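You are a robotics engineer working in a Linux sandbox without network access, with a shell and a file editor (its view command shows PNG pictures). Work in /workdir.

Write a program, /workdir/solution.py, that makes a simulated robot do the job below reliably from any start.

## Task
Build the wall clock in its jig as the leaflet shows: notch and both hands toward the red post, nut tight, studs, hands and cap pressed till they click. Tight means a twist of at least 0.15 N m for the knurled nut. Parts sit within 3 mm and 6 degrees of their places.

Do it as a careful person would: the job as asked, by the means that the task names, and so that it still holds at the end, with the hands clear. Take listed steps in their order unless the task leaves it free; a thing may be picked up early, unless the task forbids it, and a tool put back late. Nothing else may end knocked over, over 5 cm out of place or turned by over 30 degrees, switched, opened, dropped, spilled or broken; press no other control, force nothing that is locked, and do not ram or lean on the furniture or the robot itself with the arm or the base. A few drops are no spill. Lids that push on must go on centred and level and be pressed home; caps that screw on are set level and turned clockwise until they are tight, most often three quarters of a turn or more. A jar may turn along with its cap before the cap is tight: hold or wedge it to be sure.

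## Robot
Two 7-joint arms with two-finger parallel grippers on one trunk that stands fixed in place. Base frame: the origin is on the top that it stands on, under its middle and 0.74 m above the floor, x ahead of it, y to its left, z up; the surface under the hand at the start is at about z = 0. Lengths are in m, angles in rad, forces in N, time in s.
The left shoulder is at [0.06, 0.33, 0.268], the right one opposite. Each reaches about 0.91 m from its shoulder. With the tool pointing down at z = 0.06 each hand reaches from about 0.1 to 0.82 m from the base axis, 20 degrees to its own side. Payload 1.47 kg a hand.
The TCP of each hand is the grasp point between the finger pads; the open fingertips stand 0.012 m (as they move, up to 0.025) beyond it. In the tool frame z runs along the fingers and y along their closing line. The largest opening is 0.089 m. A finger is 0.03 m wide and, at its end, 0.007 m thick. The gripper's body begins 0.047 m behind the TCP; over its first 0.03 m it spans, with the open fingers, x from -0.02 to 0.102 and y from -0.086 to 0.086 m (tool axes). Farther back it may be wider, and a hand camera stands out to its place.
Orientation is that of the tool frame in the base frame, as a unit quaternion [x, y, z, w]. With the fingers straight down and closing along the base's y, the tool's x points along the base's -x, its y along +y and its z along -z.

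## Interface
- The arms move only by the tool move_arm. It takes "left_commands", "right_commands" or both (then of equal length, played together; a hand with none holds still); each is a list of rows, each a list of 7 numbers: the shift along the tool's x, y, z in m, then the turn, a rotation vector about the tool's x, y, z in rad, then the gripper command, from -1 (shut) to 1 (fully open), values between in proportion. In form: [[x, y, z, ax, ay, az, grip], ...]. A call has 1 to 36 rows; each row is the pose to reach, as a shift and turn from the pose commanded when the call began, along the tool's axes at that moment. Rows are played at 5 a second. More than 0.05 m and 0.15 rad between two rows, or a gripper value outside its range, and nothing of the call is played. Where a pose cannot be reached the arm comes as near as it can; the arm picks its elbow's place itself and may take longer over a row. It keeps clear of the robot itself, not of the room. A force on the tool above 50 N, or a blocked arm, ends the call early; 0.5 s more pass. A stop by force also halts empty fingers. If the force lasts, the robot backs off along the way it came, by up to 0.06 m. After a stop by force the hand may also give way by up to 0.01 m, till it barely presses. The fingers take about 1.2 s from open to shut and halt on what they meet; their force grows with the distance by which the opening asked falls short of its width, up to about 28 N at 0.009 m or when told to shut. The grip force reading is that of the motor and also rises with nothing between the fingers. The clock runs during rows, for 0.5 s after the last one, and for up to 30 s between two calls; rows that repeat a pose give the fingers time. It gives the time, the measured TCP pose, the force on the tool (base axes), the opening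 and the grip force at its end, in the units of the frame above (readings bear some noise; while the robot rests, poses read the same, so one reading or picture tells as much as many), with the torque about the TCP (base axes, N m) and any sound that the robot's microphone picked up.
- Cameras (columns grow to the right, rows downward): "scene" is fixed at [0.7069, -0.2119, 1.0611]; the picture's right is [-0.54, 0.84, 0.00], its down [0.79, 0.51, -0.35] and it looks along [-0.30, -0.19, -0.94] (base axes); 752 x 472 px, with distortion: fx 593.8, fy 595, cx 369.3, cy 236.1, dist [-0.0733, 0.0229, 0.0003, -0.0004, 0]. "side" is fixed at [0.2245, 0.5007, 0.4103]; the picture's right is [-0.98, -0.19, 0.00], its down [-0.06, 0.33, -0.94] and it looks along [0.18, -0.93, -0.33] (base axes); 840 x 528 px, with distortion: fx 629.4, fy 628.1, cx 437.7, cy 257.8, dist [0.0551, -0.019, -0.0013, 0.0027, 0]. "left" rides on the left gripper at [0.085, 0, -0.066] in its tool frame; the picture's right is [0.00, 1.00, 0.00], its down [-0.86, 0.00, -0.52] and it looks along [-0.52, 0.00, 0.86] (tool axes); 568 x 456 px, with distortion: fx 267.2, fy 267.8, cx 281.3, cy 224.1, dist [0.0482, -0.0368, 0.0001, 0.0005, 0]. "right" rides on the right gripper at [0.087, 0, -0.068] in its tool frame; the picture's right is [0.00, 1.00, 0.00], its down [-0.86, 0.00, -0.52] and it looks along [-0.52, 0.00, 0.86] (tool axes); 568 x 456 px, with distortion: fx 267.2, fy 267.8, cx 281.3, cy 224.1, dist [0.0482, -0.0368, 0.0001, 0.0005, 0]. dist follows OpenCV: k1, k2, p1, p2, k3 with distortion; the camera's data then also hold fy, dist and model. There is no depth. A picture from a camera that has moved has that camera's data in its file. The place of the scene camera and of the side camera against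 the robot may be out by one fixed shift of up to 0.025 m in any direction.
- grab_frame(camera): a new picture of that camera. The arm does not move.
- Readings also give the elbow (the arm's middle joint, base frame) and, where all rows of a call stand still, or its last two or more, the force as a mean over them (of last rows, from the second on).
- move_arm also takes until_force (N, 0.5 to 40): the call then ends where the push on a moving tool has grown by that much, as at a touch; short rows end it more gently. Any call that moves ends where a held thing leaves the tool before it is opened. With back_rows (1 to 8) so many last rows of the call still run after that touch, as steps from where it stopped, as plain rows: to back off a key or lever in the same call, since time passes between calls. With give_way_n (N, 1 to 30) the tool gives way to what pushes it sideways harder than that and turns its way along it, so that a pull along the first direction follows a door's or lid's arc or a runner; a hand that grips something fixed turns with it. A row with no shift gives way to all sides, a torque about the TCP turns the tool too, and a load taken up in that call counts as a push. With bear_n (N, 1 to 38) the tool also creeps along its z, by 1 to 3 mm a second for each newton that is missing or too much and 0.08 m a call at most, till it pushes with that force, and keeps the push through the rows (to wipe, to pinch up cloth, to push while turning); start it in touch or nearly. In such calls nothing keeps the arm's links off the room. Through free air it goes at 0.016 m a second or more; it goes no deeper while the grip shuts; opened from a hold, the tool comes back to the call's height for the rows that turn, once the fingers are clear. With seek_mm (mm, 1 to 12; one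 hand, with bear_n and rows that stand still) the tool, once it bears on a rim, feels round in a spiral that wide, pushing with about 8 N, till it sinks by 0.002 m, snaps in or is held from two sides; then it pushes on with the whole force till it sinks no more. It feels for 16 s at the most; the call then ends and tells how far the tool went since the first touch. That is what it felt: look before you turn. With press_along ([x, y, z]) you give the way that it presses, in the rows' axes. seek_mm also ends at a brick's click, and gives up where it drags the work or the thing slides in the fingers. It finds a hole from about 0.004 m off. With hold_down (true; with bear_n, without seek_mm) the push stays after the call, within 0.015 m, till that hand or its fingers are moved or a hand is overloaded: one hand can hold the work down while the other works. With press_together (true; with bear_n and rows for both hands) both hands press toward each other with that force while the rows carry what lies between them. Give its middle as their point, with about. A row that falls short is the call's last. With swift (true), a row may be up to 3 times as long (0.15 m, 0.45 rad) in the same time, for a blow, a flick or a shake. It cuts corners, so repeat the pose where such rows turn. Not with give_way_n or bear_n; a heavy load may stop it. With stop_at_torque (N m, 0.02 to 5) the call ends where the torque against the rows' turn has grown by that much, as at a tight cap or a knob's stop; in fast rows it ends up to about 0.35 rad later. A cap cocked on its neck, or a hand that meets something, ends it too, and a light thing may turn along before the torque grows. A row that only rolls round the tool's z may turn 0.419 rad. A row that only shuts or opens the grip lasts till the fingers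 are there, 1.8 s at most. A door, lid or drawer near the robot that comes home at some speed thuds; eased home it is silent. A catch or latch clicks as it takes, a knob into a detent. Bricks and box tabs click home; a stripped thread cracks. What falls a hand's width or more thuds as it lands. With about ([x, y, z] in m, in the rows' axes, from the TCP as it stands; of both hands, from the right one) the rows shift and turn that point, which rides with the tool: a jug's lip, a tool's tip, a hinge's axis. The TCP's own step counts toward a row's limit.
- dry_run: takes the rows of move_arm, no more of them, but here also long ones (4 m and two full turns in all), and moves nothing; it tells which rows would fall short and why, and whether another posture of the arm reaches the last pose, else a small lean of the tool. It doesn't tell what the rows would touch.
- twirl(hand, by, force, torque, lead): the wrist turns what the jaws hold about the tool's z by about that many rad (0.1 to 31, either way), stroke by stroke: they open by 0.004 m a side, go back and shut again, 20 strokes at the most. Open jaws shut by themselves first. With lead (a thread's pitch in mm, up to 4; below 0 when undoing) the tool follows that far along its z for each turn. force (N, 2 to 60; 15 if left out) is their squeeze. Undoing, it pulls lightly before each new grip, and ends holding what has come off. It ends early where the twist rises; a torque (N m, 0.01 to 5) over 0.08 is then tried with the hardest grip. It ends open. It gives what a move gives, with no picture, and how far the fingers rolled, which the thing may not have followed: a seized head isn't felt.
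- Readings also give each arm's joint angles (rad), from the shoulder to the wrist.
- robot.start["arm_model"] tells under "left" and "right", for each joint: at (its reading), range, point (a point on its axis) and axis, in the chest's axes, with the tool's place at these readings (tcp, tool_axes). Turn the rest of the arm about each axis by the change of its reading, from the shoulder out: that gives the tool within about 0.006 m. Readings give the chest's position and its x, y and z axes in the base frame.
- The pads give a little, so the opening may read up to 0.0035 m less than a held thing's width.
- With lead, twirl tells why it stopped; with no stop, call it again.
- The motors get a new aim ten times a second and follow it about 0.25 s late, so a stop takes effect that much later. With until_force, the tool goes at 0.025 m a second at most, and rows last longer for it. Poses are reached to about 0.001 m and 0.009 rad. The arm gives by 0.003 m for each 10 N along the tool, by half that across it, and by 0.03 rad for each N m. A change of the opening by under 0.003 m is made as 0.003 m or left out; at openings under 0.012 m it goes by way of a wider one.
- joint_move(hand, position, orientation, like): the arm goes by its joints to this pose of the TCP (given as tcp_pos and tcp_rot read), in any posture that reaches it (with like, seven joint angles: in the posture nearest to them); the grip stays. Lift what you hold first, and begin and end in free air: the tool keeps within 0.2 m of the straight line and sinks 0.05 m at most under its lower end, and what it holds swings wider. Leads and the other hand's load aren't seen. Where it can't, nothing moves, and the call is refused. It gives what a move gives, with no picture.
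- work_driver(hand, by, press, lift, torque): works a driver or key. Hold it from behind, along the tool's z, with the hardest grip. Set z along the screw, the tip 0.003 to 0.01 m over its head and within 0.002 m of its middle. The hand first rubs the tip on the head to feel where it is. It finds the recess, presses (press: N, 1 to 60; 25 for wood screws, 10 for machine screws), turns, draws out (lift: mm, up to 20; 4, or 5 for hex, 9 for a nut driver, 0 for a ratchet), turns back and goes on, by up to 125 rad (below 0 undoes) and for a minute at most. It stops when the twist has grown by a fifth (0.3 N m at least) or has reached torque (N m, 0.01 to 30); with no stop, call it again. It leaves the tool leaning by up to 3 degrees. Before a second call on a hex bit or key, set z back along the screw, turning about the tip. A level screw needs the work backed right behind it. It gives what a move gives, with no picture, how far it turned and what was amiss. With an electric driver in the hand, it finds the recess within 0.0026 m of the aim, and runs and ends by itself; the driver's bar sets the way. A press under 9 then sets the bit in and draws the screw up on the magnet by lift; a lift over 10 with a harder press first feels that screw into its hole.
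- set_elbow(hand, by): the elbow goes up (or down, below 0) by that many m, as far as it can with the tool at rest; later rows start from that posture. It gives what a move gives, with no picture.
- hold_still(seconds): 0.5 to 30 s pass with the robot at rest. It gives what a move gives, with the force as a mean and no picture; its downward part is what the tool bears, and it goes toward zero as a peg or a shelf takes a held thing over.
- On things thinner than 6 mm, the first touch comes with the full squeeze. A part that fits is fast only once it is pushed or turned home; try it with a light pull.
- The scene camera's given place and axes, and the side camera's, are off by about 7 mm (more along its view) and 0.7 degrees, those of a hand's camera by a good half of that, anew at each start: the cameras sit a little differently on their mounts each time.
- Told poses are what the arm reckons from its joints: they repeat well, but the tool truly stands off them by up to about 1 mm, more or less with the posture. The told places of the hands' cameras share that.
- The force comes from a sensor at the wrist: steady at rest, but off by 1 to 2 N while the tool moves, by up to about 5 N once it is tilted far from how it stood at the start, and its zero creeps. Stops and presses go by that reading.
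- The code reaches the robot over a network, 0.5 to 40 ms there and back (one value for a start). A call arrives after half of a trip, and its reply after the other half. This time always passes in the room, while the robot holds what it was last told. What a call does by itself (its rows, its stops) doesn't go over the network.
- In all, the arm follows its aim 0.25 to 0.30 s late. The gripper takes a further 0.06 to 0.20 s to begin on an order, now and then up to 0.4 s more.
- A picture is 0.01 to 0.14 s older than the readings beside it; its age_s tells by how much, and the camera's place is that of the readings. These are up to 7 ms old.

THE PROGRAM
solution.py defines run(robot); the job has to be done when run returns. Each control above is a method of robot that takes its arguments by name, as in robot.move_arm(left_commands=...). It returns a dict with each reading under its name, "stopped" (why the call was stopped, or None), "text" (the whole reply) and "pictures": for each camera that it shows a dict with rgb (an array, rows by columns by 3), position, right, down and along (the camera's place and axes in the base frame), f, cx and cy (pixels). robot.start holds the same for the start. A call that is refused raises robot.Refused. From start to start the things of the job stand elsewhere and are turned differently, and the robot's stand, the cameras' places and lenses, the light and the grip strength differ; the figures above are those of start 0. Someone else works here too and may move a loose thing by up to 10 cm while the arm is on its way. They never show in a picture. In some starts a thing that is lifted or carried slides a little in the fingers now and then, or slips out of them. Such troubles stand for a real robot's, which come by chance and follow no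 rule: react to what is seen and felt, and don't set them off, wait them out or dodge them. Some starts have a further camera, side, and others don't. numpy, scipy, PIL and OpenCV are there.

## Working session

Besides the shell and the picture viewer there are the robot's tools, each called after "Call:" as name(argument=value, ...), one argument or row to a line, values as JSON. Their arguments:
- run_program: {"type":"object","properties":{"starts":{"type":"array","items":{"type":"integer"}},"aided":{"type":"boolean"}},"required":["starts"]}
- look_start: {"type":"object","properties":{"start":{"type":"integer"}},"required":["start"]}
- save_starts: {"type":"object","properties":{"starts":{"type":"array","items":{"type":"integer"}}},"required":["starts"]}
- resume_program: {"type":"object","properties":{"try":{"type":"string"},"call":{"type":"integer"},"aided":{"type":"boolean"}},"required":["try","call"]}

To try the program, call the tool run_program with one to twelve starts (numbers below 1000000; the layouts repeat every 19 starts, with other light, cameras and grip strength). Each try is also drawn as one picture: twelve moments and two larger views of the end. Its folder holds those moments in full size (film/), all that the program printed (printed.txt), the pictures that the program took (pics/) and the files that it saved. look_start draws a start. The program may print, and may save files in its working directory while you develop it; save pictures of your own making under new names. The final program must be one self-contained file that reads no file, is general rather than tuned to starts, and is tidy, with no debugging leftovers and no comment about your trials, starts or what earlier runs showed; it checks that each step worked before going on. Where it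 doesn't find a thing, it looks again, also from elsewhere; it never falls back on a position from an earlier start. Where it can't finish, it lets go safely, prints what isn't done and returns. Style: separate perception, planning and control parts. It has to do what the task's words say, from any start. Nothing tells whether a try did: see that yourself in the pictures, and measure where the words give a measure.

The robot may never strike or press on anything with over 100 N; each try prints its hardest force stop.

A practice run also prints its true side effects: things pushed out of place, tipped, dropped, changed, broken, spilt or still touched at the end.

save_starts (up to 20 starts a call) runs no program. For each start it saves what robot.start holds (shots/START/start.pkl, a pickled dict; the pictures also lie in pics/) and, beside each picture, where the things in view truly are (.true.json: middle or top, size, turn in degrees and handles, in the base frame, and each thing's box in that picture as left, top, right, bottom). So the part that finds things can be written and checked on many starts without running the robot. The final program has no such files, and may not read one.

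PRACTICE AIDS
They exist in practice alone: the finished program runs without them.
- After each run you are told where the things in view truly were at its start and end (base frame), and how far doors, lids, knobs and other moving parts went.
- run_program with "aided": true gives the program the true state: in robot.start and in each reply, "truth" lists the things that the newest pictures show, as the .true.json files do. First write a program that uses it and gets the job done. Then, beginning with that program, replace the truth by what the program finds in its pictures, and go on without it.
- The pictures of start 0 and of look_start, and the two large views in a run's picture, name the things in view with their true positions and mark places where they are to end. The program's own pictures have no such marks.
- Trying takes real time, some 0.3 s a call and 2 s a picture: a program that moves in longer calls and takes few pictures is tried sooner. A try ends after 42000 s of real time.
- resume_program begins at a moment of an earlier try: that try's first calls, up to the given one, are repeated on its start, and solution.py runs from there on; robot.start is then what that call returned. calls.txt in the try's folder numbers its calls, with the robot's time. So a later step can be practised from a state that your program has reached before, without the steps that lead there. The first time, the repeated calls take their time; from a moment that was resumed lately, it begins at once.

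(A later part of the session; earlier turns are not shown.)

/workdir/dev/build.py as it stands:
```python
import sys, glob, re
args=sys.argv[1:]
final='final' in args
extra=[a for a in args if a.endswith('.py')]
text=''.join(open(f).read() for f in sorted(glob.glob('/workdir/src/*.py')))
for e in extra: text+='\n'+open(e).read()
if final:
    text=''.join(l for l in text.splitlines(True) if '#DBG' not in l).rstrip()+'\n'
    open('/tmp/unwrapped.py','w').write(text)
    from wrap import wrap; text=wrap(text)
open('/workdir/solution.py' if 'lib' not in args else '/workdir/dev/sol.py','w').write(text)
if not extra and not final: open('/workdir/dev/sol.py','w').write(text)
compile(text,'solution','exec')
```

```bash
cd /workdir; rm -rf runs/040* runs/043* runs/044* runs/052* runs/054*; python3 dev/build.py final && python3 dev/lint.py solution.py | grep -v WORD; cp solution.py dev/final_3.py; python3 dev/build.py; df -h /workdir | tail -1
```

```text
CANNOT 2938         """Turns the clock hand that the fingers hold or bear on until it is seen to point straight; tells if it does."""
/dev/vda        252G  5.4G   76G   7% /
```

Call:
run_program(
  starts=[247,248,249,250,251,252,253,254,255,256,257,258],
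)

```text
start 247: the program ran to its end; ended at 1325 s after 875 calls; force stops 0; side effects: none; picture: runs/059_start247/film.png
truly, at the start (base frame, m): steel hanger middle [0.224, -0.14, 0.023], turned 45.0 degrees; rubber washer middle [0.354, -0.269, 0.024], turned 135.0 degrees; poured clock face middle [0.636, -0.592, 0.043], turned 104.0 degrees; brass washer middle [0.317, -0.233, 0.023], turned 135.0 degrees; knurled nut middle [0.146, -0.051, 0.005], turned 89.0 degrees; hour stud middle [0.417, -0.111, 0.006], turned -117.0 degrees; hour stud middle [0.334, -0.421, 0.006], turned 151.0 degrees; hour stud middle [0.52, -0.253, 0.006], turned 13.0 degrees; hour stud middle [0.257, -0.405, 0.006], turned -51.0 degrees; short hour hand middle [0.295, -0.291, 0.026], turned 45.0 degrees; long minute hand middle [0.21, -0.207, 0.026], turned 45.0 degrees; white cap middle [0.196, -0.318, 0.006], turned 131.0 degrees; leaflet middle [0.268, -0.664, 0.133], turned 144.0 degrees; clock movement middle [0.463, -0.428, 0.075], turned 135.0 degrees; parts board middle [0.28, -0.202, 0.011], turned 135.0 degrees; drying stand middle [0.636, -0.592, 0.02], turned 104.0 degrees
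truly, at the end (base frame, m): steel hanger middle [0.448, -0.442, 0.062], turned 134.0 degrees; rubber washer middle [0.463, -0.427, 0.064], turned 105.0 degrees; poured clock face middle [0.464, -0.428, 0.068], turned 135.0 degrees; brass washer middle [0.463, -0.428, 0.072], turned 104.0 degrees; knurled nut middle [0.463, -0.427, 0.078], turned -17.0 degrees; hour stud middle [0.407, -0.371, 0.074], turned 76.0 degrees; hour stud middle [0.521, -0.371, 0.074], turned 76.0 degrees; hour stud middle [0.407, -0.484, 0.074], turned 76.0 degrees; hour stud middle [0.52, -0.485, 0.074], turned 89.0 degrees; short hour hand middle [0.451, -0.439, 0.089], turned 134.0 degrees; long minute hand middle [0.444, -0.446, 0.096], turned 134.0 degrees; white cap middle [0.463, -0.427, 0.106], turned -3.0 degrees; clock movement middle [0.463, -0.427, 0.075], turned 135.0 degrees; leaflet middle [0.268, -0.664, 0.133], turned 144.0 degrees; drying stand middle [0.636, -0.592, 0.02], turned 104.0 degrees; parts board middle [0.28, -0.202, 0.011], turned 135.0 degrees

start 248: the program ran to its end; ended at 38 s after 7 calls; force stops 0; side effects: none; picture: runs/059_start248/film.png
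truly, at the start (base frame, m): steel hanger middle [0.229, -0.164, 0.023], turned 42.0 degrees; rubber washer middle [0.352, -0.3, 0.024], turned 132.0 degrees; poured clock face middle [0.731, -0.55, 0.043], turned 132.0 degrees; brass washer middle [0.317, -0.261, 0.023], turned 132.0 degrees; knurled nut middle [0.403, -0.488, 0.005], turned -80.0 degrees; hour stud middle [0.566, -0.3, 0.006], turned -127.0 degrees; hour stud middle [0.283, -0.004, 0.006], turned 178.0 degrees; hour stud middle [0.381, -0.38, 0.006], turned 47.0 degrees; hour stud middle [0.291, -0.107, 0.008], turned 39.0 degrees; short hour hand middle [0.292, -0.318, 0.026], turned 42.0 degrees; long minute hand middle [0.211, -0.229, 0.026], turned 42.0 degrees; white cap middle [0.56, -0.501, 0.006], turned -92.0 degrees; leaflet middle [0.332, -0.659, 0.133], turned 137.0 degrees; clock movement middle [0.499, -0.392, 0.075], turned 135.0 degrees; parts board middle [0.281, -0.229, 0.011], turned 132.0 degrees; drying stand middle [0.731, -0.55, 0.02], turned 132.0 degrees
truly, at the end (base frame, m): steel hanger middle [0.229, -0.164, 0.023], turned 42.0 degrees; rubber washer middle [0.352, -0.3, 0.024], turned 132.0 degrees; poured clock face middle [0.731, -0.55, 0.043], turned 132.0 degrees; brass washer middle [0.317, -0.261, 0.023], turned 132.0 degrees; knurled nut middle [0.403, -0.488, 0.005], turned -80.0 degrees; hour stud middle [0.566, -0.3, 0.006], turned -127.0 degrees; hour stud middle [0.283, -0.004, 0.006], turned 178.0 degrees; hour stud middle [0.381, -0.38, 0.006], turned 47.0 degrees; hour stud middle [0.291, -0.107, 0.008], turned 39.0 degrees; short hour hand middle [0.292, -0.318, 0.026], turned 42.0 degrees; long minute hand middle [0.211, -0.229, 0.026],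 turned 42.0 degrees; white cap middle [0.56, -0.501, 0.006], turned -92.0 degrees; clock movement middle [0.499, -0.392, 0.075], turned 135.0 degrees; leaflet middle [0.332, -0.659, 0.133], turned 137.0 degrees; drying stand middle [0.731, -0.55, 0.02], turned 132.0 degrees; parts board middle [0.281, -0.229, 0.011], turned 132.0 degrees
Not done: finding the jig and the parts: the jig could not be measured
Not done: making room
Not done: measuring the shaft
Not done: the hanger
Not done: the rubber washer
Not done: the clock face
Not done: the brass washer
Not done: putting the nut on
Not done: tightening the nut
Not done: hour stud 1
Not done: hour stud 2
Not done: hour stud 3
Not done: hour stud 4
Not done: the hour hand
Not done: the minute hand
Not done: the cap

start 249: the program ran to its end; ended at 1425 s after 901 calls; force stops 0; side effects: none; picture: runs/059_start249/film.png
truly, at the start (base frame, m): steel hanger middle [0.134, 0.032, 0.023], turned 132.0 degrees; rubber washer middle [0.269, 0.155, 0.024], turned -138.0 degrees; poured clock face middle [0.401, 0.435, 0.043], turned -130.0 degrees; brass washer middle [0.231, 0.12, 0.023], turned -138.0 degrees; knurled nut middle [0.258, 0.331, 0.005], turned -144.0 degrees; hour stud middle [0.424, 0.337, 0.006], turned 133.0 degrees; hour stud middle [0.366, 0.06, 0.006], turned 159.0 degrees; hour stud middle [0.184, -0.103, 0.006], turned 81.0 degrees; hour stud middle [0.177, 0.287, 0.006], turned 67.0 degrees; short hour hand middle [0.288, 0.096, 0.026], turned 132.0 degrees; long minute hand middle [0.199, 0.015, 0.026], turned 132.0 degrees; white cap middle [0.458, 0.296, 0.006], turned 39.0 degrees; leaflet middle [0.567, 0.049, 0.133], turned -136.0 degrees; drying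 stand middle [0.401, 0.435, 0.02], turned -130.0 degrees; clock movement middle [0.357, 0.251, 0.075], turned -135.0 degrees; white tip cap middle [0.664, 0.59, 0.025], turned -135.0 degrees
truly, at the end (base frame, m): steel hanger middle [0.372, 0.235, 0.062], turned -133.0 degrees; rubber washer middle [0.357, 0.25, 0.064], turned -98.0 degrees; poured clock face middle [0.356, 0.251, 0.068], turned -135.0 degrees; brass washer middle [0.356, 0.25, 0.072], turned -108.0 degrees; knurled nut middle [0.357, 0.251, 0.078], turned -139.0 degrees; hour stud middle [0.3, 0.194, 0.074], turned -76.0 degrees; hour stud middle [0.299, 0.307, 0.074], turned 58.0 degrees; hour stud middle [0.413, 0.307, 0.074], turned -95.0 degrees; hour stud middle [0.413, 0.194, 0.074], turned -89.0 degrees; short hour hand middle [0.369, 0.239, 0.089], turned -135.0 degrees; long minute hand middle [0.376, 0.232, 0.096], turned -135.0 degrees; white cap middle [0.357, 0.251, 0.106], turned 39.0 degrees; clock movement middle [0.357, 0.251, 0.075], turned -135.0 degrees; drying stand middle [0.401, 0.435, 0.02], turned -130.0 degrees; parts board middle [0.199, 0.084, 0.011], turned -138.0 degrees; leaflet middle [0.567, 0.049, 0.133], turned -136.0 degrees

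start 250: the program ran to its end; ended at 1257 s after 817 calls; force stops 0; side effects: none; picture: runs/059_start250/film.png
truly, at the start (base frame, m): steel hanger middle [0.217, 0.189, 0.023], turned 135.0 degrees; rubber washer middle [0.346, 0.318, 0.024], turned -135.0 degrees; poured clock face middle [0.686, 0.567, 0.043], turned -132.0 degrees; brass washer middle [0.31, 0.282, 0.023], turned -135.0 degrees; knurled nut middle [0.377, 0.059, 0.005], turned -84.0 degrees; hour stud middle [0.351, 0.484, 0.006], turned 160.0 degrees; hour stud middle [0.294, 0.098, 0.006], turned 28.0 degrees; hour stud middle [0.163, 0.356, 0.006], turned -148.0 degrees; hour stud middle [0.34, 0.421, 0.006], turned -33.0 degrees; short hour hand middle [0.368, 0.259, 0.026], turned 135.0 degrees; long minute hand middle [0.283, 0.174, 0.026], turned 135.0 degrees; white cap middle [0.437, 0.222, 0.006], turned 162.0 degrees; clock movement middle [0.463, 0.428, 0.075], turned -135.0 degrees; parts board middle [0.279, 0.244, 0.011], turned -135.0 degrees
truly, at the end (base frame, m): steel hanger middle [0.477, 0.413, 0.062], turned -135.0 degrees; rubber washer middle [0.463, 0.428, 0.064], turned -134.0 degrees; poured clock face middle [0.463, 0.428, 0.068], turned -135.0 degrees; knurled nut middle [0.462, 0.428, 0.078], turned -59.0 degrees; hour stud middle [0.52, 0.372, 0.074], turned 95.0 degrees; hour stud middle [0.519, 0.485, 0.074], turned 113.0 degrees; hour stud middle [0.406, 0.371, 0.074], turned 73.0 degrees; hour stud middle [0.406, 0.484, 0.074], turned 97.0 degrees; short hour hand middle [0.474, 0.416, 0.089], turned -135.0 degrees; long minute hand middle [0.481, 0.409, 0.096], turned -135.0 degrees; white cap middle [0.462,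 0.428, 0.106], turned 177.0 degrees; clock movement middle [0.462, 0.428, 0.075], turned -135.0 degrees; parts board middle [0.279, 0.244, 0.011], turned -135.0 degrees; drying stand middle [0.686, 0.567, 0.02], turned -132.0 degrees; leaflet middle [0.674, 0.19, 0.133], turned -145.0 degrees

start 251: the program ran to its end; ended at 1368 s after 867 calls; force stops 0; side effects: none; picture: runs/059_start251/film.png
truly, at the start (base frame, m): steel hanger middle [0.252, 0.154, 0.023], turned 135.0 degrees; rubber washer middle [0.382, 0.283, 0.024], turned -135.0 degrees; poured clock face middle [0.603, 0.543, 0.043], turned -120.0 degrees; brass washer middle [0.345, 0.246, 0.023], turned -135.0 degrees; knurled nut middle [0.569, 0.292, 0.011], turned 152.0 degrees; hour stud middle [0.209, 0.096, 0.006], turned 74.0 degrees; hour stud middle [0.56, 0.366, 0.016], turned -178.0 degrees; hour stud middle [0.075, 0.138, 0.006], turned -109.0 degrees; hour stud middle [0.203, 0.412, 0.006], turned -74.0 degrees; short hour hand middle [0.403, 0.224, 0.026], turned 135.0 degrees; long minute hand middle [0.318, 0.139, 0.026], turned 135.0 degrees; white cap middle [0.47, 0.197, 0.006], turned -157.0 degrees; parts board middle [0.315, 0.209, 0.011], turned -135.0 degrees; clock movement middle [0.498, 0.393, 0.075], turned -135.0 degrees; leaflet middle [0.694, 0.184, 0.133], turned -146.0 degrees; drying stand middle [0.603, 0.543, 0.02], turned -120.0 degrees
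truly, at the end (base frame, m): steel hanger middle [0.513, 0.378, 0.062], turned -135.0 degrees; rubber washer middle [0.498, 0.393, 0.064], turned -104.0 degrees; poured clock face middle [0.498, 0.393, 0.068], turned -135.0 degrees; brass washer middle [0.498, 0.393, 0.072], turned -106.0 degrees; knurled nut middle [0.498, 0.393, 0.078], turned -113.0 degrees; hour stud middle [0.442, 0.45, 0.074], turned -124.0 degrees; hour stud middle [0.441, 0.337, 0.074], turned 59.0 degrees; hour stud middle [0.555, 0.45, 0.074], turned -90.0 degrees; hour stud middle [0.554, 0.336, 0.074], turned 90.0 degrees; short hour hand middle [0.509, 0.381, 0.089], turned -135.0 degrees; long minute hand middle [0.516, 0.374, 0.096], turned -135.0 degrees; white cap middle [0.498, 0.393, 0.106], turned -146.0 degrees; clock movement middle [0.498, 0.393, 0.075], turned -135.0 degrees; drying stand middle [0.603, 0.543, 0.02], turned -120.0 degrees; leaflet middle [0.694, 0.184, 0.133], turned -146.0 degrees; parts board middle [0.315, 0.209, 0.011], turned -135.0 degrees

start 252: the program ran to its end; ended at 1246 s after 787 calls; force stops 0; side effects: none; picture: runs/059_start252/film.png
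truly, at the start (base frame, m): steel hanger middle [0.338, -0.178, 0.023], turned 42.0 degrees; rubber washer middle [0.461, -0.314, 0.024], turned 132.0 degrees; poured clock face middle [0.716, -0.539, 0.043], turned 171.0 degrees; brass washer middle [0.426, -0.275, 0.023], turned 132.0 degrees; knurled nut middle [0.589, -0.248, 0.005], turned 95.0 degrees; hour stud middle [0.581, -0.336, 0.006], turned 40.0 degrees; hour stud middle [0.423, -0.032, 0.006], turned -125.0 degrees; hour stud middle [0.292, -0.32, 0.006], turned 85.0 degrees; hour stud middle [0.216, -0.295, 0.006], turned 170.0 degrees; short hour hand middle [0.401, -0.333, 0.026], turned 42.0 degrees; long minute hand middle [0.32, -0.243, 0.026], turned 42.0 degrees; white cap middle [0.323, -0.446, 0.006], turned 115.0 degrees; leaflet middle [0.258, -0.564, 0.133], turned 135.0 degrees; parts board middle [0.39, -0.243, 0.011], turned 132.0 degrees; clock movement middle [0.534, -0.428, 0.075], turned 135.0 degrees
truly, at the end (base frame, m): steel hanger middle [0.52, -0.442, 0.062], turned 134.0 degrees; rubber washer middle [0.534, -0.427, 0.064], turned 105.0 degrees; poured clock face middle [0.534, -0.427, 0.068], turned 135.0 degrees; brass washer middle [0.535, -0.427, 0.072], turned 104.0 degrees; knurled nut middle [0.534, -0.427, 0.078], turned 59.0 degrees; hour stud middle [0.477, -0.484, 0.074], turned 119.0 degrees; hour stud middle [0.591, -0.483, 0.074], turned 78.0 degrees; hour stud middle [0.59, -0.37, 0.074], turned 91.0 degrees; hour stud middle [0.477, -0.371, 0.074], turned 81.0 degrees; short hour hand middle [0.522, -0.439, 0.089], turned 135.0 degrees; long minute hand middle [0.515, -0.446, 0.096], turned 135.0 degrees; white cap middle [0.534, -0.427, 0.106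], turned 130.0 degrees; clock movement middle [0.534, -0.427, 0.075], turned 135.0 degrees; parts board middle [0.39, -0.243, 0.011], turned 132.0 degrees; leaflet middle [0.258, -0.564, 0.133], turned 135.0 degrees; drying stand middle [0.716, -0.539, 0.02], turned 171.0 degrees

start 253: the program ran to its end; ended at 1243 s after 780 calls; force stops 0; side effects: none; picture: runs/059_start253/film.png
truly, at the start (base frame, m): steel hanger middle [0.263, 0.256, 0.023], turned 135.0 degrees; rubber washer middle [0.392, 0.386, 0.024], turned -135.0 degrees; poured clock face middle [0.692, 0.645, 0.043], turned -164.0 degrees; brass washer middle [0.355, 0.349, 0.023], turned -135.0 degrees; knurled nut middle [0.38, 0.611, 0.005], turned -144.0 degrees; hour stud middle [0.5, 0.283, 0.006], turned 110.0 degrees; hour stud middle [0.156, 0.504, 0.006], turned 134.0 degrees; hour stud middle [0.24, 0.451, 0.006], turned -35.0 degrees; hour stud middle [0.352, 0.043, 0.006], turned 66.0 degrees; short hour hand middle [0.414, 0.327, 0.026], turned 135.0 degrees; long minute hand middle [0.33, 0.242, 0.026], turned 135.0 degrees; white cap middle [0.173, 0.462, 0.006], turned 51.0 degrees; leaflet middle [0.728, 0.239, 0.133], turned -131.0 degrees
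truly, at the end (base frame, m): steel hanger middle [0.513, 0.447, 0.062], turned -136.0 degrees; rubber washer middle [0.498, 0.462, 0.064], turned -135.0 degrees; poured clock face middle [0.499, 0.463, 0.068], turned -135.0 degrees; brass washer middle [0.499, 0.463, 0.072], turned -134.0 degrees; knurled nut middle [0.498, 0.463, 0.078], turned -178.0 degrees; hour stud middle [0.443, 0.52, 0.074], turned -88.0 degrees; hour stud middle [0.442, 0.407, 0.074], turned -91.0 degrees; hour stud middle [0.556, 0.519, 0.074], turned 122.0 degrees; hour stud middle [0.555, 0.406, 0.074], turned -87.0 degrees; short hour hand middle [0.51, 0.451, 0.089], turned -135.0 degrees; long minute hand middle [0.517, 0.444, 0.096], turned -135.0 degrees; white cap middle [0.498, 0.463, 0.106], turned 12.0 degrees; clock movement middle [0.498, 0.463, 0.075], turned -135.0 degrees; parts board middle [0.325, 0.311, 0.011], turned -135.0 degrees; leaflet middle [0.728, 0.239, 0.133], turned -131.0 degrees; drying stand middle [0.692, 0.645, 0.02], turned -164.0 degrees

start 254: the program ran to its end; ended at 1883 s after 1233 calls; force stops 0; side effects: none; picture: runs/059_start254/film.png
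truly, at the start (base frame, m): steel hanger middle [0.205, 0.104, 0.023], turned 135.0 degrees; rubber washer middle [0.335, 0.232, 0.024], turned -135.0 degrees; poured clock face middle [0.505, 0.538, 0.043], turned -166.0 degrees; brass washer middle [0.298, 0.196, 0.023], turned -135.0 degrees; knurled nut middle [0.26, -0.014, 0.005], turned -105.0 degrees; hour stud middle [0.131, 0.217, 0.006], turned 160.0 degrees; hour stud middle [0.372, 0.307, 0.016], turned -104.0 degrees; hour stud middle [0.072, 0.043, 0.006], turned -67.0 degrees; hour stud middle [0.069, 0.088, 0.006], turned -66.0 degrees; short hour hand middle [0.357, 0.173, 0.026], turned 135.0 degrees; long minute hand middle [0.271, 0.089, 0.026], turned 135.0 degrees; white cap middle [0.28, 0.349, 0.006], turned -16.0 degrees; leaflet middle [0.613, 0.092, 0.133], turned -141.0 degrees; clock movement middle [0.428, 0.322, 0.075], turned -135.0 degrees; parts board middle [0.268, 0.158, 0.011], turned -135.0 degrees
truly, at the end (base frame, m): steel hanger middle [0.442, 0.307, 0.062], turned -135.0 degrees; rubber washer middle [0.427, 0.322, 0.064], turned -109.0 degrees; poured clock face middle [0.428, 0.321, 0.068], turned -135.0 degrees; brass washer middle [0.428, 0.322, 0.072], turned -106.0 degrees; knurled nut middle [0.428, 0.321, 0.078], turned -82.0 degrees; hour stud middle [0.485, 0.265, 0.074], turned 91.0 degrees; hour stud middle [0.484, 0.378, 0.074], turned 87.0 degrees; hour stud middle [0.371, 0.264, 0.074], turned 66.0 degrees; hour stud middle [0.371, 0.377, 0.074], turned 52.0 degrees; short hour hand middle [0.439, 0.31, 0.089], turned -134.0 degrees; long minute hand middle [0.4, 0.198, 0.014], turned 8.0 degrees; white cap middle [0.28, 0.349, 0.006], turned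 -16.0 degrees; clock movement middle [0.428, 0.321, 0.075], turned -135.0 degrees; parts board middle [0.268, 0.158, 0.011], turned -135.0 degrees; leaflet middle [0.613, 0.092, 0.133], turned -141.0 degrees; drying stand middle [0.505, 0.537, 0.02], turned -166.0 degrees
Not done: the minute hand: the arm found no way to the minute hand
Not done: the cap

start 255: the program ran to its end; ended at 1292 s after 796 calls; force stops 0; side effects: none; picture: runs/059_start255/film.png
truly, at the start (base frame, m): steel hanger middle [0.247, -0.15, 0.023], turned 44.0 degrees; rubber washer middle [0.374, -0.282, 0.024], turned 134.0 degrees; poured clock face middle [0.705, -0.591, 0.043], turned 164.0 degrees; brass washer middle [0.338, -0.245, 0.023], turned 134.0 degrees; knurled nut middle [0.386, -0.487, 0.005], turned -50.0 degrees; hour stud middle [0.33, -0.008, 0.006], turned -160.0 degrees; hour stud middle [0.55, -0.127, 0.006], turned 176.0 degrees; hour stud middle [0.464, -0.273, 0.006], turned -153.0 degrees; hour stud middle [0.315, -0.444, 0.006], turned 32.0 degrees; short hour hand middle [0.315, -0.302, 0.026], turned 44.0 degrees; long minute hand middle [0.232, -0.216, 0.026], turned 44.0 degrees; white cap middle [0.292, -0.198, 0.02], turned -23.0 degrees; leaflet middle [0.232, -0.573, 0.133], turned 132.0 degrees; clock movement middle [0.499, -0.392, 0.075], turned 135.0 degrees; parts board middle [0.301, -0.213, 0.011], turned 134.0 degrees
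truly, at the end (base frame, m): steel hanger middle [0.484, -0.407, 0.062], turned 135.0 degrees; rubber washer middle [0.498, -0.392, 0.064], turned 105.0 degrees; poured clock face middle [0.499, -0.392, 0.068], turned 135.0 degrees; brass washer middle [0.498, -0.392, 0.072], turned 110.0 degrees; knurled nut middle [0.498, -0.393, 0.078], turned -62.0 degrees; hour stud middle [0.555, -0.449, 0.074], turned 93.0 degrees; hour stud middle [0.442, -0.449, 0.074], turned 90.0 degrees; hour stud middle [0.442, -0.336, 0.074], turned 120.0 degrees; hour stud middle [0.556, -0.336, 0.074], turned 84.0 degrees; short hour hand middle [0.486, -0.404, 0.089], turned 135.0 degrees; long minute hand middle [0.479, -0.411, 0.096], turned 135.0 degrees; white cap middle [0.498, -0.393, 0.106], turned -69.0 degrees; clock movement middle [0.498, -0.393, 0.075], turned 135.0 degrees; leaflet middle [0.232, -0.573, 0.133], turned 132.0 degrees; drying stand middle [0.705, -0.591, 0.02], turned 164.0 degrees; parts board middle [0.301, -0.213, 0.011], turned 134.0 degrees

start 256: the program ran to its end; ended at 1384 s after 898 calls; force stops 0; side effects: none; picture: runs/059_start256/film.png
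truly, at the start (base frame, m): steel hanger middle [0.252, 0.154, 0.023], turned 135.0 degrees; rubber washer middle [0.382, 0.283, 0.024], turned -135.0 degrees; poured clock face middle [0.648, 0.531, 0.043], turned -147.0 degrees; brass washer middle [0.345, 0.246, 0.023], turned -135.0 degrees; knurled nut middle [0.4, 0.068, 0.005], turned -65.0 degrees; hour stud middle [0.199, 0.371, 0.006], turned -149.0 degrees; hour stud middle [0.39, 0.459, 0.006], turned -170.0 degrees; hour stud middle [0.173, 0.094, 0.006], turned -155.0 degrees; hour stud middle [0.591, 0.254, 0.006], turned 99.0 degrees; short hour hand middle [0.403, 0.224, 0.026], turned 135.0 degrees; long minute hand middle [0.318, 0.139, 0.026], turned 135.0 degrees; white cap middle [0.468, 0.109, 0.006], turned -77.0 degrees; clock movement middle [0.498, 0.393, 0.075], turned -135.0 degrees; leaflet middle [0.64, 0.091, 0.133], turned -135.0 degrees; parts board middle [0.315, 0.209, 0.011], turned -135.0 degrees
truly, at the end (base frame, m): steel hanger middle [0.513, 0.377, 0.062], turned -135.0 degrees; rubber washer middle [0.499, 0.392, 0.064], turned -159.0 degrees; poured clock face middle [0.498, 0.392, 0.069], turned -135.0 degrees; brass washer middle [0.498, 0.392, 0.072], turned -105.0 degrees; knurled nut middle [0.498, 0.393, 0.078], turned -29.0 degrees; hour stud middle [0.441, 0.448, 0.074], turned 76.0 degrees; hour stud middle [0.555, 0.336, 0.074], turned -128.0 degrees; hour stud middle [0.554, 0.449, 0.074], turned 97.0 degrees; hour stud middle [0.441, 0.335, 0.074], turned 79.0 degrees; short hour hand middle [0.509, 0.381, 0.089], turned -135.0 degrees; long minute hand middle [0.516, 0.374, 0.096], turned -135.0 degrees; white cap middle [0.498, 0.393, 0.106],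 turned -30.0 degrees; clock movement middle [0.498, 0.393, 0.075], turned -135.0 degrees; drying stand middle [0.648, 0.531, 0.02], turned -147.0 degrees; parts board middle [0.315, 0.209, 0.011], turned -135.0 degrees; leaflet middle [0.64, 0.091, 0.133], turned -135.0 degrees

start 257: the program ran to its end; ended at 1412 s after 916 calls; force stops 0; side effects: none; picture: runs/059_start257/film.png
truly, at the start (base frame, m): steel hanger middle [0.297, -0.101, 0.023], turned 19.0 degrees; rubber washer middle [0.357, -0.274, 0.024], turned 109.0 degrees; poured clock face middle [0.697, -0.592, 0.043], turned 160.0 degrees; brass washer middle [0.34, -0.225, 0.023], turned 109.0 degrees; knurled nut middle [0.576, -0.333, 0.005], turned -109.0 degrees; hour stud middle [0.52, -0.472, 0.016], turned 61.0 degrees; hour stud middle [0.536, -0.408, 0.016], turned 153.0 degrees; hour stud middle [0.231, -0.309, 0.006], turned -144.0 degrees; hour stud middle [0.521, -0.257, 0.006], turned -173.0 degrees; short hour hand middle [0.295, -0.268, 0.026], turned 19.0 degrees; long minute hand middle [0.255, -0.154, 0.026], turned 19.0 degrees; white cap middle [0.568, -0.472, 0.006], turned 41.0 degrees; clock movement middle [0.463, -0.428, 0.075], turned 135.0 degrees; parts board middle [0.32, -0.181, 0.011], turned 109.0 degrees; leaflet middle [0.278, -0.676, 0.133], turned 148.0 degrees
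truly, at the end (base frame, m): steel hanger middle [0.448, -0.442, 0.062], turned 134.0 degrees; rubber washer middle [0.463, -0.427, 0.064], turned 77.0 degrees; poured clock face middle [0.463, -0.428, 0.068], turned 135.0 degrees; brass washer middle [0.463, -0.428, 0.072], turned 74.0 degrees; knurled nut middle [0.463, -0.428, 0.078], turned -142.0 degrees; hour stud middle [0.52, -0.371, 0.074], turned 89.0 degrees; hour stud middle [0.407, -0.484, 0.074], turned 67.0 degrees; hour stud middle [0.407, -0.371, 0.074], turned 69.0 degrees; hour stud middle [0.52, -0.484, 0.074], turned 76.0 degrees; short hour hand middle [0.451, -0.439, 0.089], turned 134.0 degrees; long minute hand middle [0.443, -0.446, 0.096], turned 134.0 degrees; white cap middle [0.463, -0.428, 0.106], turned 53.0 degrees; clock movement middle [0.463, -0.428, 0.075], turned 135.0 degrees; leaflet middle [0.278, -0.676, 0.133], turned 148.0 degrees; drying stand middle [0.697, -0.592, 0.02], turned 160.0 degrees; parts board middle [0.32, -0.181, 0.011], turned 109.0 degrees

start 258: the program ran to its end; ended at 1419 s after 846 calls; force stops 0; side effects: none; picture: runs/059_start258/film.png
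truly, at the start (base frame, m): steel hanger middle [0.139, 0.2, 0.023], turned 131.0 degrees; rubber washer middle [0.278, 0.319, 0.024], turned -139.0 degrees; poured clock face middle [0.587, 0.592, 0.043], turned -113.0 degrees; brass washer middle [0.239, 0.285, 0.023], turned -139.0 degrees; knurled nut middle [0.566, 0.333, 0.005], turned -67.0 degrees; hour stud middle [0.036, 0.135, 0.006], turned -98.0 degrees; hour stud middle [0.32, 0.063, 0.006], turned 173.0 degrees; hour stud middle [0.482, 0.204, 0.006], turned -30.0 degrees; hour stud middle [0.384, 0.212, 0.006], turned 172.0 degrees; short hour hand middle [0.295, 0.259, 0.026], turned 131.0 degrees; long minute hand middle [0.204, 0.18, 0.026], turned 131.0 degrees; white cap middle [0.288, 0.479, 0.006], turned 161.0 degrees; leaflet middle [0.574, 0.117, 0.133], turned -136.0 degrees; clock movement middle [0.428, 0.392, 0.075], turned -135.0 degrees; parts board middle [0.206, 0.25, 0.011], turned -139.0 degrees
truly, at the end (base frame, m): steel hanger middle [0.443, 0.377, 0.062], turned -136.0 degrees; rubber washer middle [0.428, 0.392, 0.064], turned -15.0 degrees; poured clock face middle [0.428, 0.392, 0.068], turned -135.0 degrees; brass washer middle [0.427, 0.392, 0.072], turned 14.0 degrees; knurled nut middle [0.428, 0.392, 0.078], turned -69.0 degrees; hour stud middle [-0.387, -0.173, 0.006], turned -29.0 degrees; hour stud middle [0.372, 0.449, 0.074], turned 95.0 degrees; hour stud middle [0.371, 0.336, 0.074], turned 117.0 degrees; hour stud middle [0.484, 0.336, 0.074], turned 92.0 degrees; short hour hand middle [0.295, 0.259, 0.026], turned 131.0 degrees; long minute hand middle [0.204, 0.18, 0.026], turned 131.0 degrees; white cap middle [0.288, 0.479, 0.006], turned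 161.0 degrees
Not done: hour stud 4: a stud was not found
Not done: the hour hand
Not done: the minute hand
Not done: the cap
```

```bash
cd /workdir; cut -c1-200 runs/059_start248/log.txt | head -60; ls runs/059_start248 runs/059_start248/pics; sed -n 1,75p src/47_scout.py
```

```text
[0 0 0] STEP 0 finding the jig and the parts
[0 0 1] jig 1.0138382616415023 [ 0.49  -0.395] -130.0
[1 3 3]     joint_move  p [428.5 229.2 458. ]  F [-0.1 -0.2 -0.1] w 88.9 
[2 4 4]     joint_move  p [257.  401.6 550.2]  F [-0.1 -0.4  0. ] w 88.9 
[3 5 5]     move_arm  p [ 405.2 -517.3  297.2]  F [-0.1 -0.1 -0.1] w 29.9 
[4 8 6]     joint_move  p [ 505.1 -397.6  266.3]  F [-0.4  0.3 -0.2] w 29.9 
[5 8 7]     hold_still {'seconds': 0.5} p [ 504.7 -397.8  266.5]  F [-0.5  0.5 -0.2] w 29.9 
[6 8 8] no path False
[6 8 8] no path False
[6 8 8] no path False
[6 8 9] no path False
[6 8 13] no path True
[6 8 15] no path True
[6 8 18] no path True
[6 8 21] no path True
[6 8 21] NO WAY 6 6
[6 8 21] no path False
[6 8 21] no path False
[6 8 21] no path False
[6 8 21] no path False
[6 8 27] no path True
[6 8 34] no path True
[6 8 40] no path True
[6 8 46] no path True
[6 8 46] NO WAY 6 5
[6 8 46] no path False
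[6 8 47] no path False
[6 8 47] no path False
[6 8 47] no path False
[6 8 55] no path True
[6 8 64] no path True
[6 8 74] no path True
[6 8 87] no path True
[6 8 87] NO WAY 6 4
[6 8 88] no path False
[6 8 88] no path False
[6 8 89] no path False
[6 8 89] no path False
[6 8 101] no path True
[6 8 114] no path True
[6 8 126] no path True
[6 8 138] no path True
[6 8 138] NO WAY 6 6
[6 8 138] no path False
[6 8 139] no path False
[6 8 139] no path False
[6 8 139] no path False
[6 8 152] no path True
[6 8 160] no path True
[6 8 168] no path True
[6 8 177] no path True
[6 8 177] NO WAY 6 6
[6 8 178] no path False
[6 8 178] no path False
[6 8 178] no path False
[6 8 178] no path False
[6 8 182] no path True
[6 8 191] no path True
[6 8 201] no path True
[6 8 207] no path True
runs/059_start248:
0006_calibrate.pkl
0007_end.pkl
calls.txt
film
film.png
log.txt
pics
printed.txt
solution.py

runs/059_start248/pics:
000_left.json
000_left.png
000_right.json
000_right.png
000_scene.json
000_scene.png
000_side.json
000_side.png
007_right.json
007_right.png
008_scene.json
008_scene.png


class Scout:
    """Takes the hand camera where it is needed to find and measure things, and enters them on the bench's map."""

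    def __init__(self, rig):
        self.rig, self.bench = rig, rig.bench
        self.missing = [STUD_BODY] * 4 + [NUT_BODY, CAP_BODY]  # loose parts that have yet to be found
        self.scene_mount, self.scene_quality = None, 0.45

    def calibrate(self):
        """Measures the jig and, with it, how the hand camera sits on its mount. Gives the views that it took."""
        rig, bench, views = self.rig, self.bench, []
        overview = rig.look_at(place(bench.jig, (0.02, 0, 0.11)), 0.24, elevations=(1.4, 1.2))
        if overview is not None:
            turns = np.radians(np.arange(-15, 16, 1.5))
            bench.jig = search([overview], JIG_MARKS, (-0.07, -0.07), (0.07, 0.07), turns, bench.jig, 0.003)[0][1]
        first = yaw_of(rig.arm.pose)
        for quarter in range(4):
            azimuths = first + quarter * np.pi / 2 + np.array([0.0, -0.3, 0.3])
            aside = (0.045 - 0.03 * quarter) * heading(azimuths[0] + np.pi / 2)
            target = place(bench.jig, (0.012, 0.012, 0.068)) + aside
            views.append(rig.look_at(target, 0.19, azimuths, (1.3, 1.05) if quarter % 2 else (0.95, 1.2)))
        views = [view for view in views if view is not None]
        if len(views) >= 3:
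            guess = best_turn(views, jig_outline(), bench.jig, np.radians(np.arange(-21, 22, 3)), 27, jig_solids)
            if self.adopt_calibration(*calibrate(views, guess)):
                return views
        raise Trouble("the jig could not be measured")

    def adopt_calibration(self, mount, jig, support):
        log('calib', mm(mount[:3, 3]), np.degrees(turn_of(mount)), mm(jig[:3, 3]), np.degrees(yaw_of(jig)), support)  #DBG
        if support > 0.7:
            self.rig.mount, self.bench.jig, self.bench.shaft = mount, jig, jig
        return support > 0.7

    def survey(self, views=(), low=Bench.AREA_LOW, high=Bench.AREA_HIGH, sweep=0):
        """Adds views from above until the open spots of a part of the work area have been seen twice.

        Each later sweep looks from other sides and from lower down."""
        bench, rig, views = self.bench, self.rig, list(views)
        solids = rig.screens() + ([leaflet_solid(bench.jig @ flat_pose(0.25, 0))] if bench.leaflet is None else [])
        spots = bench.surface(0.025, low, high, sweep == 2).reshape(-1, 3) + 0.012 * Z
        spots = spots[distance_to(solids, spots) > 0.005]
        targets = [np.linspace(start + 0.13, end - 0.13, int((end - start) / 0.18) + 1) for start, end in zip(low, high)]
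        poses = [viewpoint(place(bench.jig, target), 0.3 - 0.04 * min(sweep, 1), azimuth + 0.4 * sweep, (1.4, 1.05, 0.8)[sweep % 3])
                 for azimuth in np.arange(6) * np.pi / 3 for target in lattice(*targets, 0.0)]
        poses = [pose for pose, cost in zip(poses, rig.rate([[pose] for pose in poses], 0.015)[0]) if cost < 1.8]

        def covered(view):
            return view.sees(spots, solids, 0.004) & (np.linalg.norm(spots - view.eye, axis=1) < 0.42)

        example = views[0] if views else rig.view()
        covers = [covered(example.moved_to(pose)) for pose in poses]
        seen = sum(covered(view) * 1 for view in views) + np.zeros(len(spots))
        for _ in range(10):
            gains = np.array([np.mean(cover * np.select([seen == 0, seen == 1], [1.0, 0.4])) for cover in covers])
            if gains.max(initial=0) < 0.02:
                break
            picks = np.argsort(-gains)[:8]
            index = rig.go([[poses[pick]] for pick in picks], 0.015, -4 * gains[picks] / gains.max(), roam=False)
            if index is not None:
                views.append(rig.view())
                seen += covers[picks[index]]
                log('survey', gains[picks[index]], np.mean(seen == 0), np.mean(seen == 1))  #DBG
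            for pick in sorted(picks if index is None else picks[[index]], reverse=True):
                del poses[pick], covers[pick]
        return views

    def take_stock(self, views):
        """Finds the leaflet, the parts board, the face and the loose parts."""
        bench = self.bench
        for sweep in range(3):
            views = self.survey(views if sweep == 0 else (), sweep=sweep)
            if sweep == 0 and not self.adopt_calibration(*calibrate(views, bench.jig, (4, 0))):
```

```bash
cd /workdir && sed -n 75,224p src/30_planning.py; sed -n 1,110p src/32_bench.py
```

```text
            jacobian = self.jacobian(links, tools[:, :3, 3])
            wish = np.maximum(low + 0.45 - postures, 0) - np.maximum(postures - high + 0.45, 0)
            wish[:, 2] -= settle * (postures[:, 2] - seeds[:, 2])
            wish *= step < steps - 8
            rest = error - np.einsum("nij,nj->ni", jacobian, wish)
            weights = np.linalg.solve(jacobian @ jacobian.transpose(0, 2, 1) + 2e-4 * np.eye(6), rest[..., None])
            change = wish + (jacobian.transpose(0, 2, 1) @ weights)[..., 0]
            change /= np.maximum(1, np.abs(change).max(1, keepdims=True) / 0.4)
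            postures = np.clip(postures + change, low + 0.08, high - 0.08)
        return postures, np.linalg.norm(error, axis=1) < 5e-4

    def seeds(self, target):
        """Elbow-up postures that face the target, with the wrist set in various ways."""
        wrist = place(target, (0, 0, -0.25)) - self.shoulder
        facing = np.arctan2(wrist[1], wrist[0]) * np.sign(self.axes[0, 2])
        wrists = [(0.0, 1.2)] if target[2, 2] < -0.8 else [(0.0, 1.2), (0.0, -0.6), (1.5, 1.2), (-1.5, 1.2)]
        shapes = [(0.0, 0.1, swivel, 2.0, roll, pitch) for swivel in (0.0, -0.7, 0.7) for roll, pitch in wrists]
        if np.hypot(*wrist[:2]) < 0.3:  # close in, the hand hangs under the forearm
            shapes += [(-side * 1.2 * swivel, -0.4, side * swivel, 2.7, -side * (3.1 - swivel), -0.7)
                       for side in (-1, 1) for swivel in (0.4, 0.8)]
        return np.array([(facing + shape[0], *shape[1:], spin) for shape in shapes for spin in (-2.0, 0.0, 2.0)])


class Planner:
    """Finds postures and joint paths that keep the arm, the gripper and its load clear of the room."""

    LINK_MARGIN = 0.012

    def __init__(self, kinematics):
        self.kinematics = kinematics
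        shoulder = kinematics.shoulder
        self.own_base = [Column(shoulder, 0.068, 0, 0.17), Ball(shoulder, 0.105)]
        self.no_hand_zone = [Column(shoulder, 0.072, 0, 0.17), Column(shoulder, 0.089, 0.05, 0.17), Ball(shoulder, 0.137)]

    def gaps(self, postures, tool_balls, solids):
        """In each posture, the gap between each sphere and the solids, and last the least gap to the arm's own base."""
        centres, radii = self.kinematics.balls(postures, tool_balls)
        hand = len(self.kinematics.link_balls)
        wrist = hand - 6
        radii[:hand] += self.LINK_MARGIN
        own = np.c_[distance_to(self.own_base, centres[:, wrist:hand]), distance_to(self.no_hand_zone, centres[:, hand:])]
        return np.c_[distance_to(solids, centres) - radii, (own - radii[wrist:]).min(1)]

    def strain(self, postures):
        """How awkward postures are: elbow swung out, joints near their limits, arm stretched."""
        low, high = self.kinematics.limits.T
        room = np.minimum(postures - low, high - postures)
        return (0.6 * postures[:, 2] ** 2 + 12 * (np.maximum(0.45 - room, 0) ** 2).sum(1)
                + 6 * np.maximum(0.75 - postures[:, 3], 0) ** 2)

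    def postures(self, chains, tool_balls, solids, near, margin=0.0, travel_cost=0.03):
        """For each chain of poses that the arm is to pass in one sweep: (cost, postures), or (inf, None)."""
        chains = np.array(chains)
        seeds = [self.kinematics.seeds(chain[0]) for chain in chains]
        owner = np.repeat(np.arange(len(chains)), [len(group) for group in seeds])
        postures, cost, found = np.concatenate(seeds), np.zeros(len(owner)), []
        for stage in range(chains.shape[1]):
            before = postures
            postures, good = self.kinematics.solve(chains[owner, stage], before, steps=20 if stage else 45)
            if stage:
                good &= np.abs(postures - before).max(1) < 1.0
            if good.any():
                good[good] = self.gaps(postures[good], tool_balls, solids).min(1) > margin
            found = [earlier[good] for earlier in found + [postures]]
            owner, postures = owner[good], postures[good]
            cost = np.maximum(cost[good], self.strain(postures))
            if not len(owner):
                return [(np.inf, None)] * len(chains)
        cost += travel_cost * np.abs(found[0] - near).sum(1)
        best = [(np.inf, None)] * len(chains)
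        for index in np.argsort(-cost):
            best[owner[index]] = (cost[index], [stage[index] for stage in found])
        return best

    def path(self, start, goal, tool_balls, solids, loaded, roam, margin=0.012):
        """Postures between which straight joint moves lead from start to goal, or None. `roam` allows for detours."""
        ceiling = max(self.kinematics.forward([start, goal])[:, 2, 3].max() + 0.1, 0.55)
        gaps = self.gaps(np.array([start, goal]), tool_balls, solids) - 0.001
        at_start, at_goal = np.minimum(gaps, np.maximum(gaps.min(1, keepdims=True), 0))

        def free(first, last):
            line = np.linspace(first, last, int(np.abs(last - first).max() / 0.035) + 2)
            needed = np.minimum(margin, np.minimum(at_start + 0.02 * np.abs(line - start).max(1, keepdims=True),
                                                   at_goal + 0.02 * np.abs(line - goal).max(1, keepdims=True)))
            return (self.kinematics.forward(line[::3])[:, 2, 3].max() < ceiling
                    and bool(np.all(self.gaps(line, tool_balls, solids) > needed)))

        route = self.low_path(start, goal, free) if loaded else None
        if route is not None:
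            return route
        if free(start, goal):
            return [start, goal]
        for rise in (0.04, 0.1, 0.18, 0.28):
            ends = np.array([start, goal])
            above, reached = self.kinematics.solve(make_pose(rise * Z) @ self.kinematics.forward(ends), ends)
            route = [start, *above[reached], goal]
            if all(free(*leg) for leg in zip(route, route[1:])):
                return self.shorten(route, free)
        return self.explore(start, goal, free) if roam else None

    def low_path(self, start, goal, free):
        """A route on which the TCP goes nearly straight and no higher than it must, as suits carrying, or None."""
        line = np.linspace(start, goal, int(np.abs(goal - start)[:6].max() / 0.5) + 4)
        tools = self.kinematics.forward(line)
        first, last = tools[[0, -1], :3, 3]
        for height in max(first[2], last[2]) + np.array([0.0, 0.025, 0.05, 0.09]):
            def low_and_free(*leg):
                points = self.kinematics.forward(np.linspace(*leg, 7))[:, :3, 3]
                bulge = np.linalg.norm((points - np.linspace(points[0], points[-1], 7))[:, :2], axis=1).max()
                return points[:, 2].max() < height + 0.025 and bulge < 0.06 and free(*leg)

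            shares = np.linspace(0, 1, len(line) - 2)[:, None]
            tools[1:-1, :3, 3] = (first + shares * (last - first)) * (1, 1, 0) + height * Z
            postures, reached = self.kinematics.solve(tools[1:-1], line[1:-1])
            route = [start, *postures[reached], goal]
            if all(np.abs(leg[1] - leg[0])[:6].max() < 1.2 and low_and_free(*leg) for leg in zip(route, route[1:])):
                return self.shorten(route, low_and_free)
        return None

    def explore(self, start, goal, free):
        """Grows a random tree from either end until the two meet."""
        random = np.random.default_rng(0)
        low, high = self.kinematics.limits.T
        low = np.maximum(low + 0.1, np.minimum(start, goal) - 0.9)
        high = np.minimum(high - 0.1, np.maximum(start, goal) + 0.9)
        trees = [[[start]], [[goal]]]
        for attempt in range(700):
            mine, other = trees[attempt % 2], trees[1 - attempt % 2]
            aim = random.uniform(low, high)
            branch = min(mine, key=lambda route: np.linalg.norm(route[-1] - aim))
            node = branch[-1] + (aim - branch[-1]) * min(1, random.uniform(0.2, 1.0) / np.linalg.norm(aim - branch[-1]))
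            if not free(branch[-1], node):
                continue
            mine.append(branch + [node])
            partner = min(other, key=lambda route: np.linalg.norm(route[-1] - node))
            if free(node, partner[-1]):
                route = mine[-1] + partner[::-1]
                return self.shorten(route[::-1] if attempt % 2 else route, free)
        return None

    @staticmethod
    def shorten(route, free):
        short, index = [route[0]], 0
        while index < len(route) - 1:
            index = next(ahead for ahead in range(len(route) - 1, index, -1)
                         if ahead == index + 1 or free(route[index], route[ahead]))
            short.append(route[index])
        return short


def viewpoint(target, distance, azimuth, elevation):
    """The tool pose from which the hand camera sees a target, well clear of the fingers in the picture."""
    tool = hand_down(np.zeros(3), azimuth, np.pi / 2 - elevation - CAMERA_SLANT + 0.21)
    eye = target + distance * (heading(azimuth) * np.cos(elevation) + Z * np.sin(elevation))
    return shifted(tool, eye - place(tool, CAMERA_PLACE))


def other_sides(view, target):
    """Azimuths from which a target looks clearly different than it does in a view."""
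    away = view.eye - target
    return np.arctan2(away[1], away[0]) + np.array([1.0, -1.0, 1.5, -1.5, 2.1, -2.1])


def gripper_solids(tools, opening):
    """The spheres of the gripper, at these poses, that come near the bench top."""
    balls = gripper_balls(opening)
    return [Ball(centre, radius) for tool in tools for centre, radius in zip(place(tool, balls[:, :3]), balls[:, 3])
            if centre[2] - radius < 0.04]


def leaflet_solid(leaflet, spare=0.0):
    length = LEAFLET_TOP * np.hypot(1, LEAFLET_SLOPE)
    return Box.spanning(leaflet @ make_pose(turn=np.arctan(LEAFLET_SLOPE) * Y),
                        (-0.003, -LEAFLET_HALF_WIDTH - 0.005 - spare, 0), (0.2, LEAFLET_HALF_WIDTH + 0.005 + spare, length + 0.01))


class Bench:
    """What is known of the things on the bench. The work area is laid out in the jig's frame."""

    AREA_LOW, AREA_HIGH = (-0.31, -0.58), (0.31, 0.4)
    OUTSKIRTS = [((0.23, -0.62), (0.48, 0.4)), ((-0.33, -0.9), (0.48, -0.52))]  # where a dropped part may roll to

    def __init__(self, jig):
        self.jig = self.shaft = jig
        self.board = self.leaflet = self.stand = None
        self.face = None  # while it lies on its stand
        self.dial = None  # the face once it is in the jig
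        self.stack = []  # the parts that are on the shaft
        self.studs = []  # the holes that have a stud in them
        self.waiting = {}  # poses of the parts that came on the board
        self.loose = []
        self.reserved = []  # space that loose parts have to stay out of
        self.other_arm = []
        self.surprises = []  # where the arm has met something that is not on the map

    @property
    def face_seat(self):
        """The pose of the face's underside with its hole on the shaft and its notch round the red post.

        The shaft gives a little and the post does not, so the face keeps toward the side where the notch has room."""
        middle = (self.shaft[:3, 3] + place(self.jig, -0.001 * X)) / 2
        toward = place(self.jig, (*RED_POST, 0)) - middle
        return flat_pose(*middle[:2], np.arctan2(toward[1], toward[0]), FACE.seat)

    def seat_face(self):
        """Enters the face as lying in the jig."""
        self.face, self.reserved, self.dial = None, [], shifted(self.face_seat, FACE_THICKNESS * Z)

    def place_board(self, board):
        """Enters the parts board; if it has been entered before, what lies on it has moved along."""
        if self.board is None:
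            self.waiting = {part: board @ flat_pose(*part.slot, RIDGE_TOP) for part in BOARD_PARTS}
        else:
            shift = board @ inverse(self.board)
            self.waiting = {part: shift @ pose if self.on_board(pose[:3, 3]) else pose for part, pose in self.waiting.items()}
            for item in self.loose:
                item.pose = shift @ item.pose if self.on_board(item.centre) else item.pose
        self.board = board

    def on_board(self, point):
        below = point * (1, 1, 0) + BOARD_TOP / 2 * Z
        return point[2] > BOARD_TOP - 0.002 and board_solids(self.board)[0].distance(below) < 0

    def hole(self, index, turn=0.0):
        """The pose of a stud in a hole; its x points outward, and then turned by `turn`."""
        return self.dial @ make_pose(STUD_HOLES[index]) @ flat_pose(0, 0, index * np.pi / 2 + turn)

    @property
    def open_holes(self):
        return [index for index in range(len(STUD_HOLES)) if index not in self.studs]

    def seat(self, part):
        return shifted(self.shaft, part.seat * Z)

    @property
    def fittings(self):
        """The solids of what has been mounted above the face."""
        solids = [solid for part in self.stack if part.seat > FACE.seat for solid in part_solids(part, self.seat(part))]
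        top = FACE.seat + FACE_THICKNESS + STUD_BODY.height + 0.001
        return solids + [Column(self.hole(index)[:2, 3], STUD_BODY.width / 2, FACE.seat, top) for index in self.studs]

    def room(self):
        """The bench top, the robot's trunk, and the space round the work area, which is taken to be occupied."""
        return [Box.spanning(np.eye(4), (-2, -2, -1), (2, 2, 0)),
                Box.spanning(make_pose(0.11 * Z, -POLE_LEAN * Y), (-0.024, -0.024, 0), (0.024, 0.024, 1)),
                Column(np.zeros(2), 0.052, 0, 0.085),
                Box.spanning(np.eye(4), (-0.13, -0.032, 0.08), (0.072, 0.032, 0.112)),
                Box.spanning(np.eye(4), (-0.5, -0.15, 0.7), (-0.03, 0.15, 2)),
                Box.spanning(self.jig, (0.46, -2, 0), (1, 2, 2)), Box.spanning(self.jig, (-1, -2, 0), (1, -1.17, 2)),
                Box.spanning(self.jig, (-0.1, 0.42, 0), (1, 2, 0.06)), Box.spanning(self.jig, (-0.12, 0.58, 0), (1, 2, 0.3))]

    def things(self, but=None):
        """The things of the job, apart from the loose parts."""
        solids = jig_solids(self.jig) + self.fittings
        solids += [solid for part, pose in self.waiting.items() if part is not but for solid in part_solids(part, pose)]
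        if self.board is not None and self.board is not but:
            solids += board_solids(self.board)
        if self.leaflet is not None:
            solids.append(leaflet_solid(self.leaflet))
        if self.stand is not None:
```

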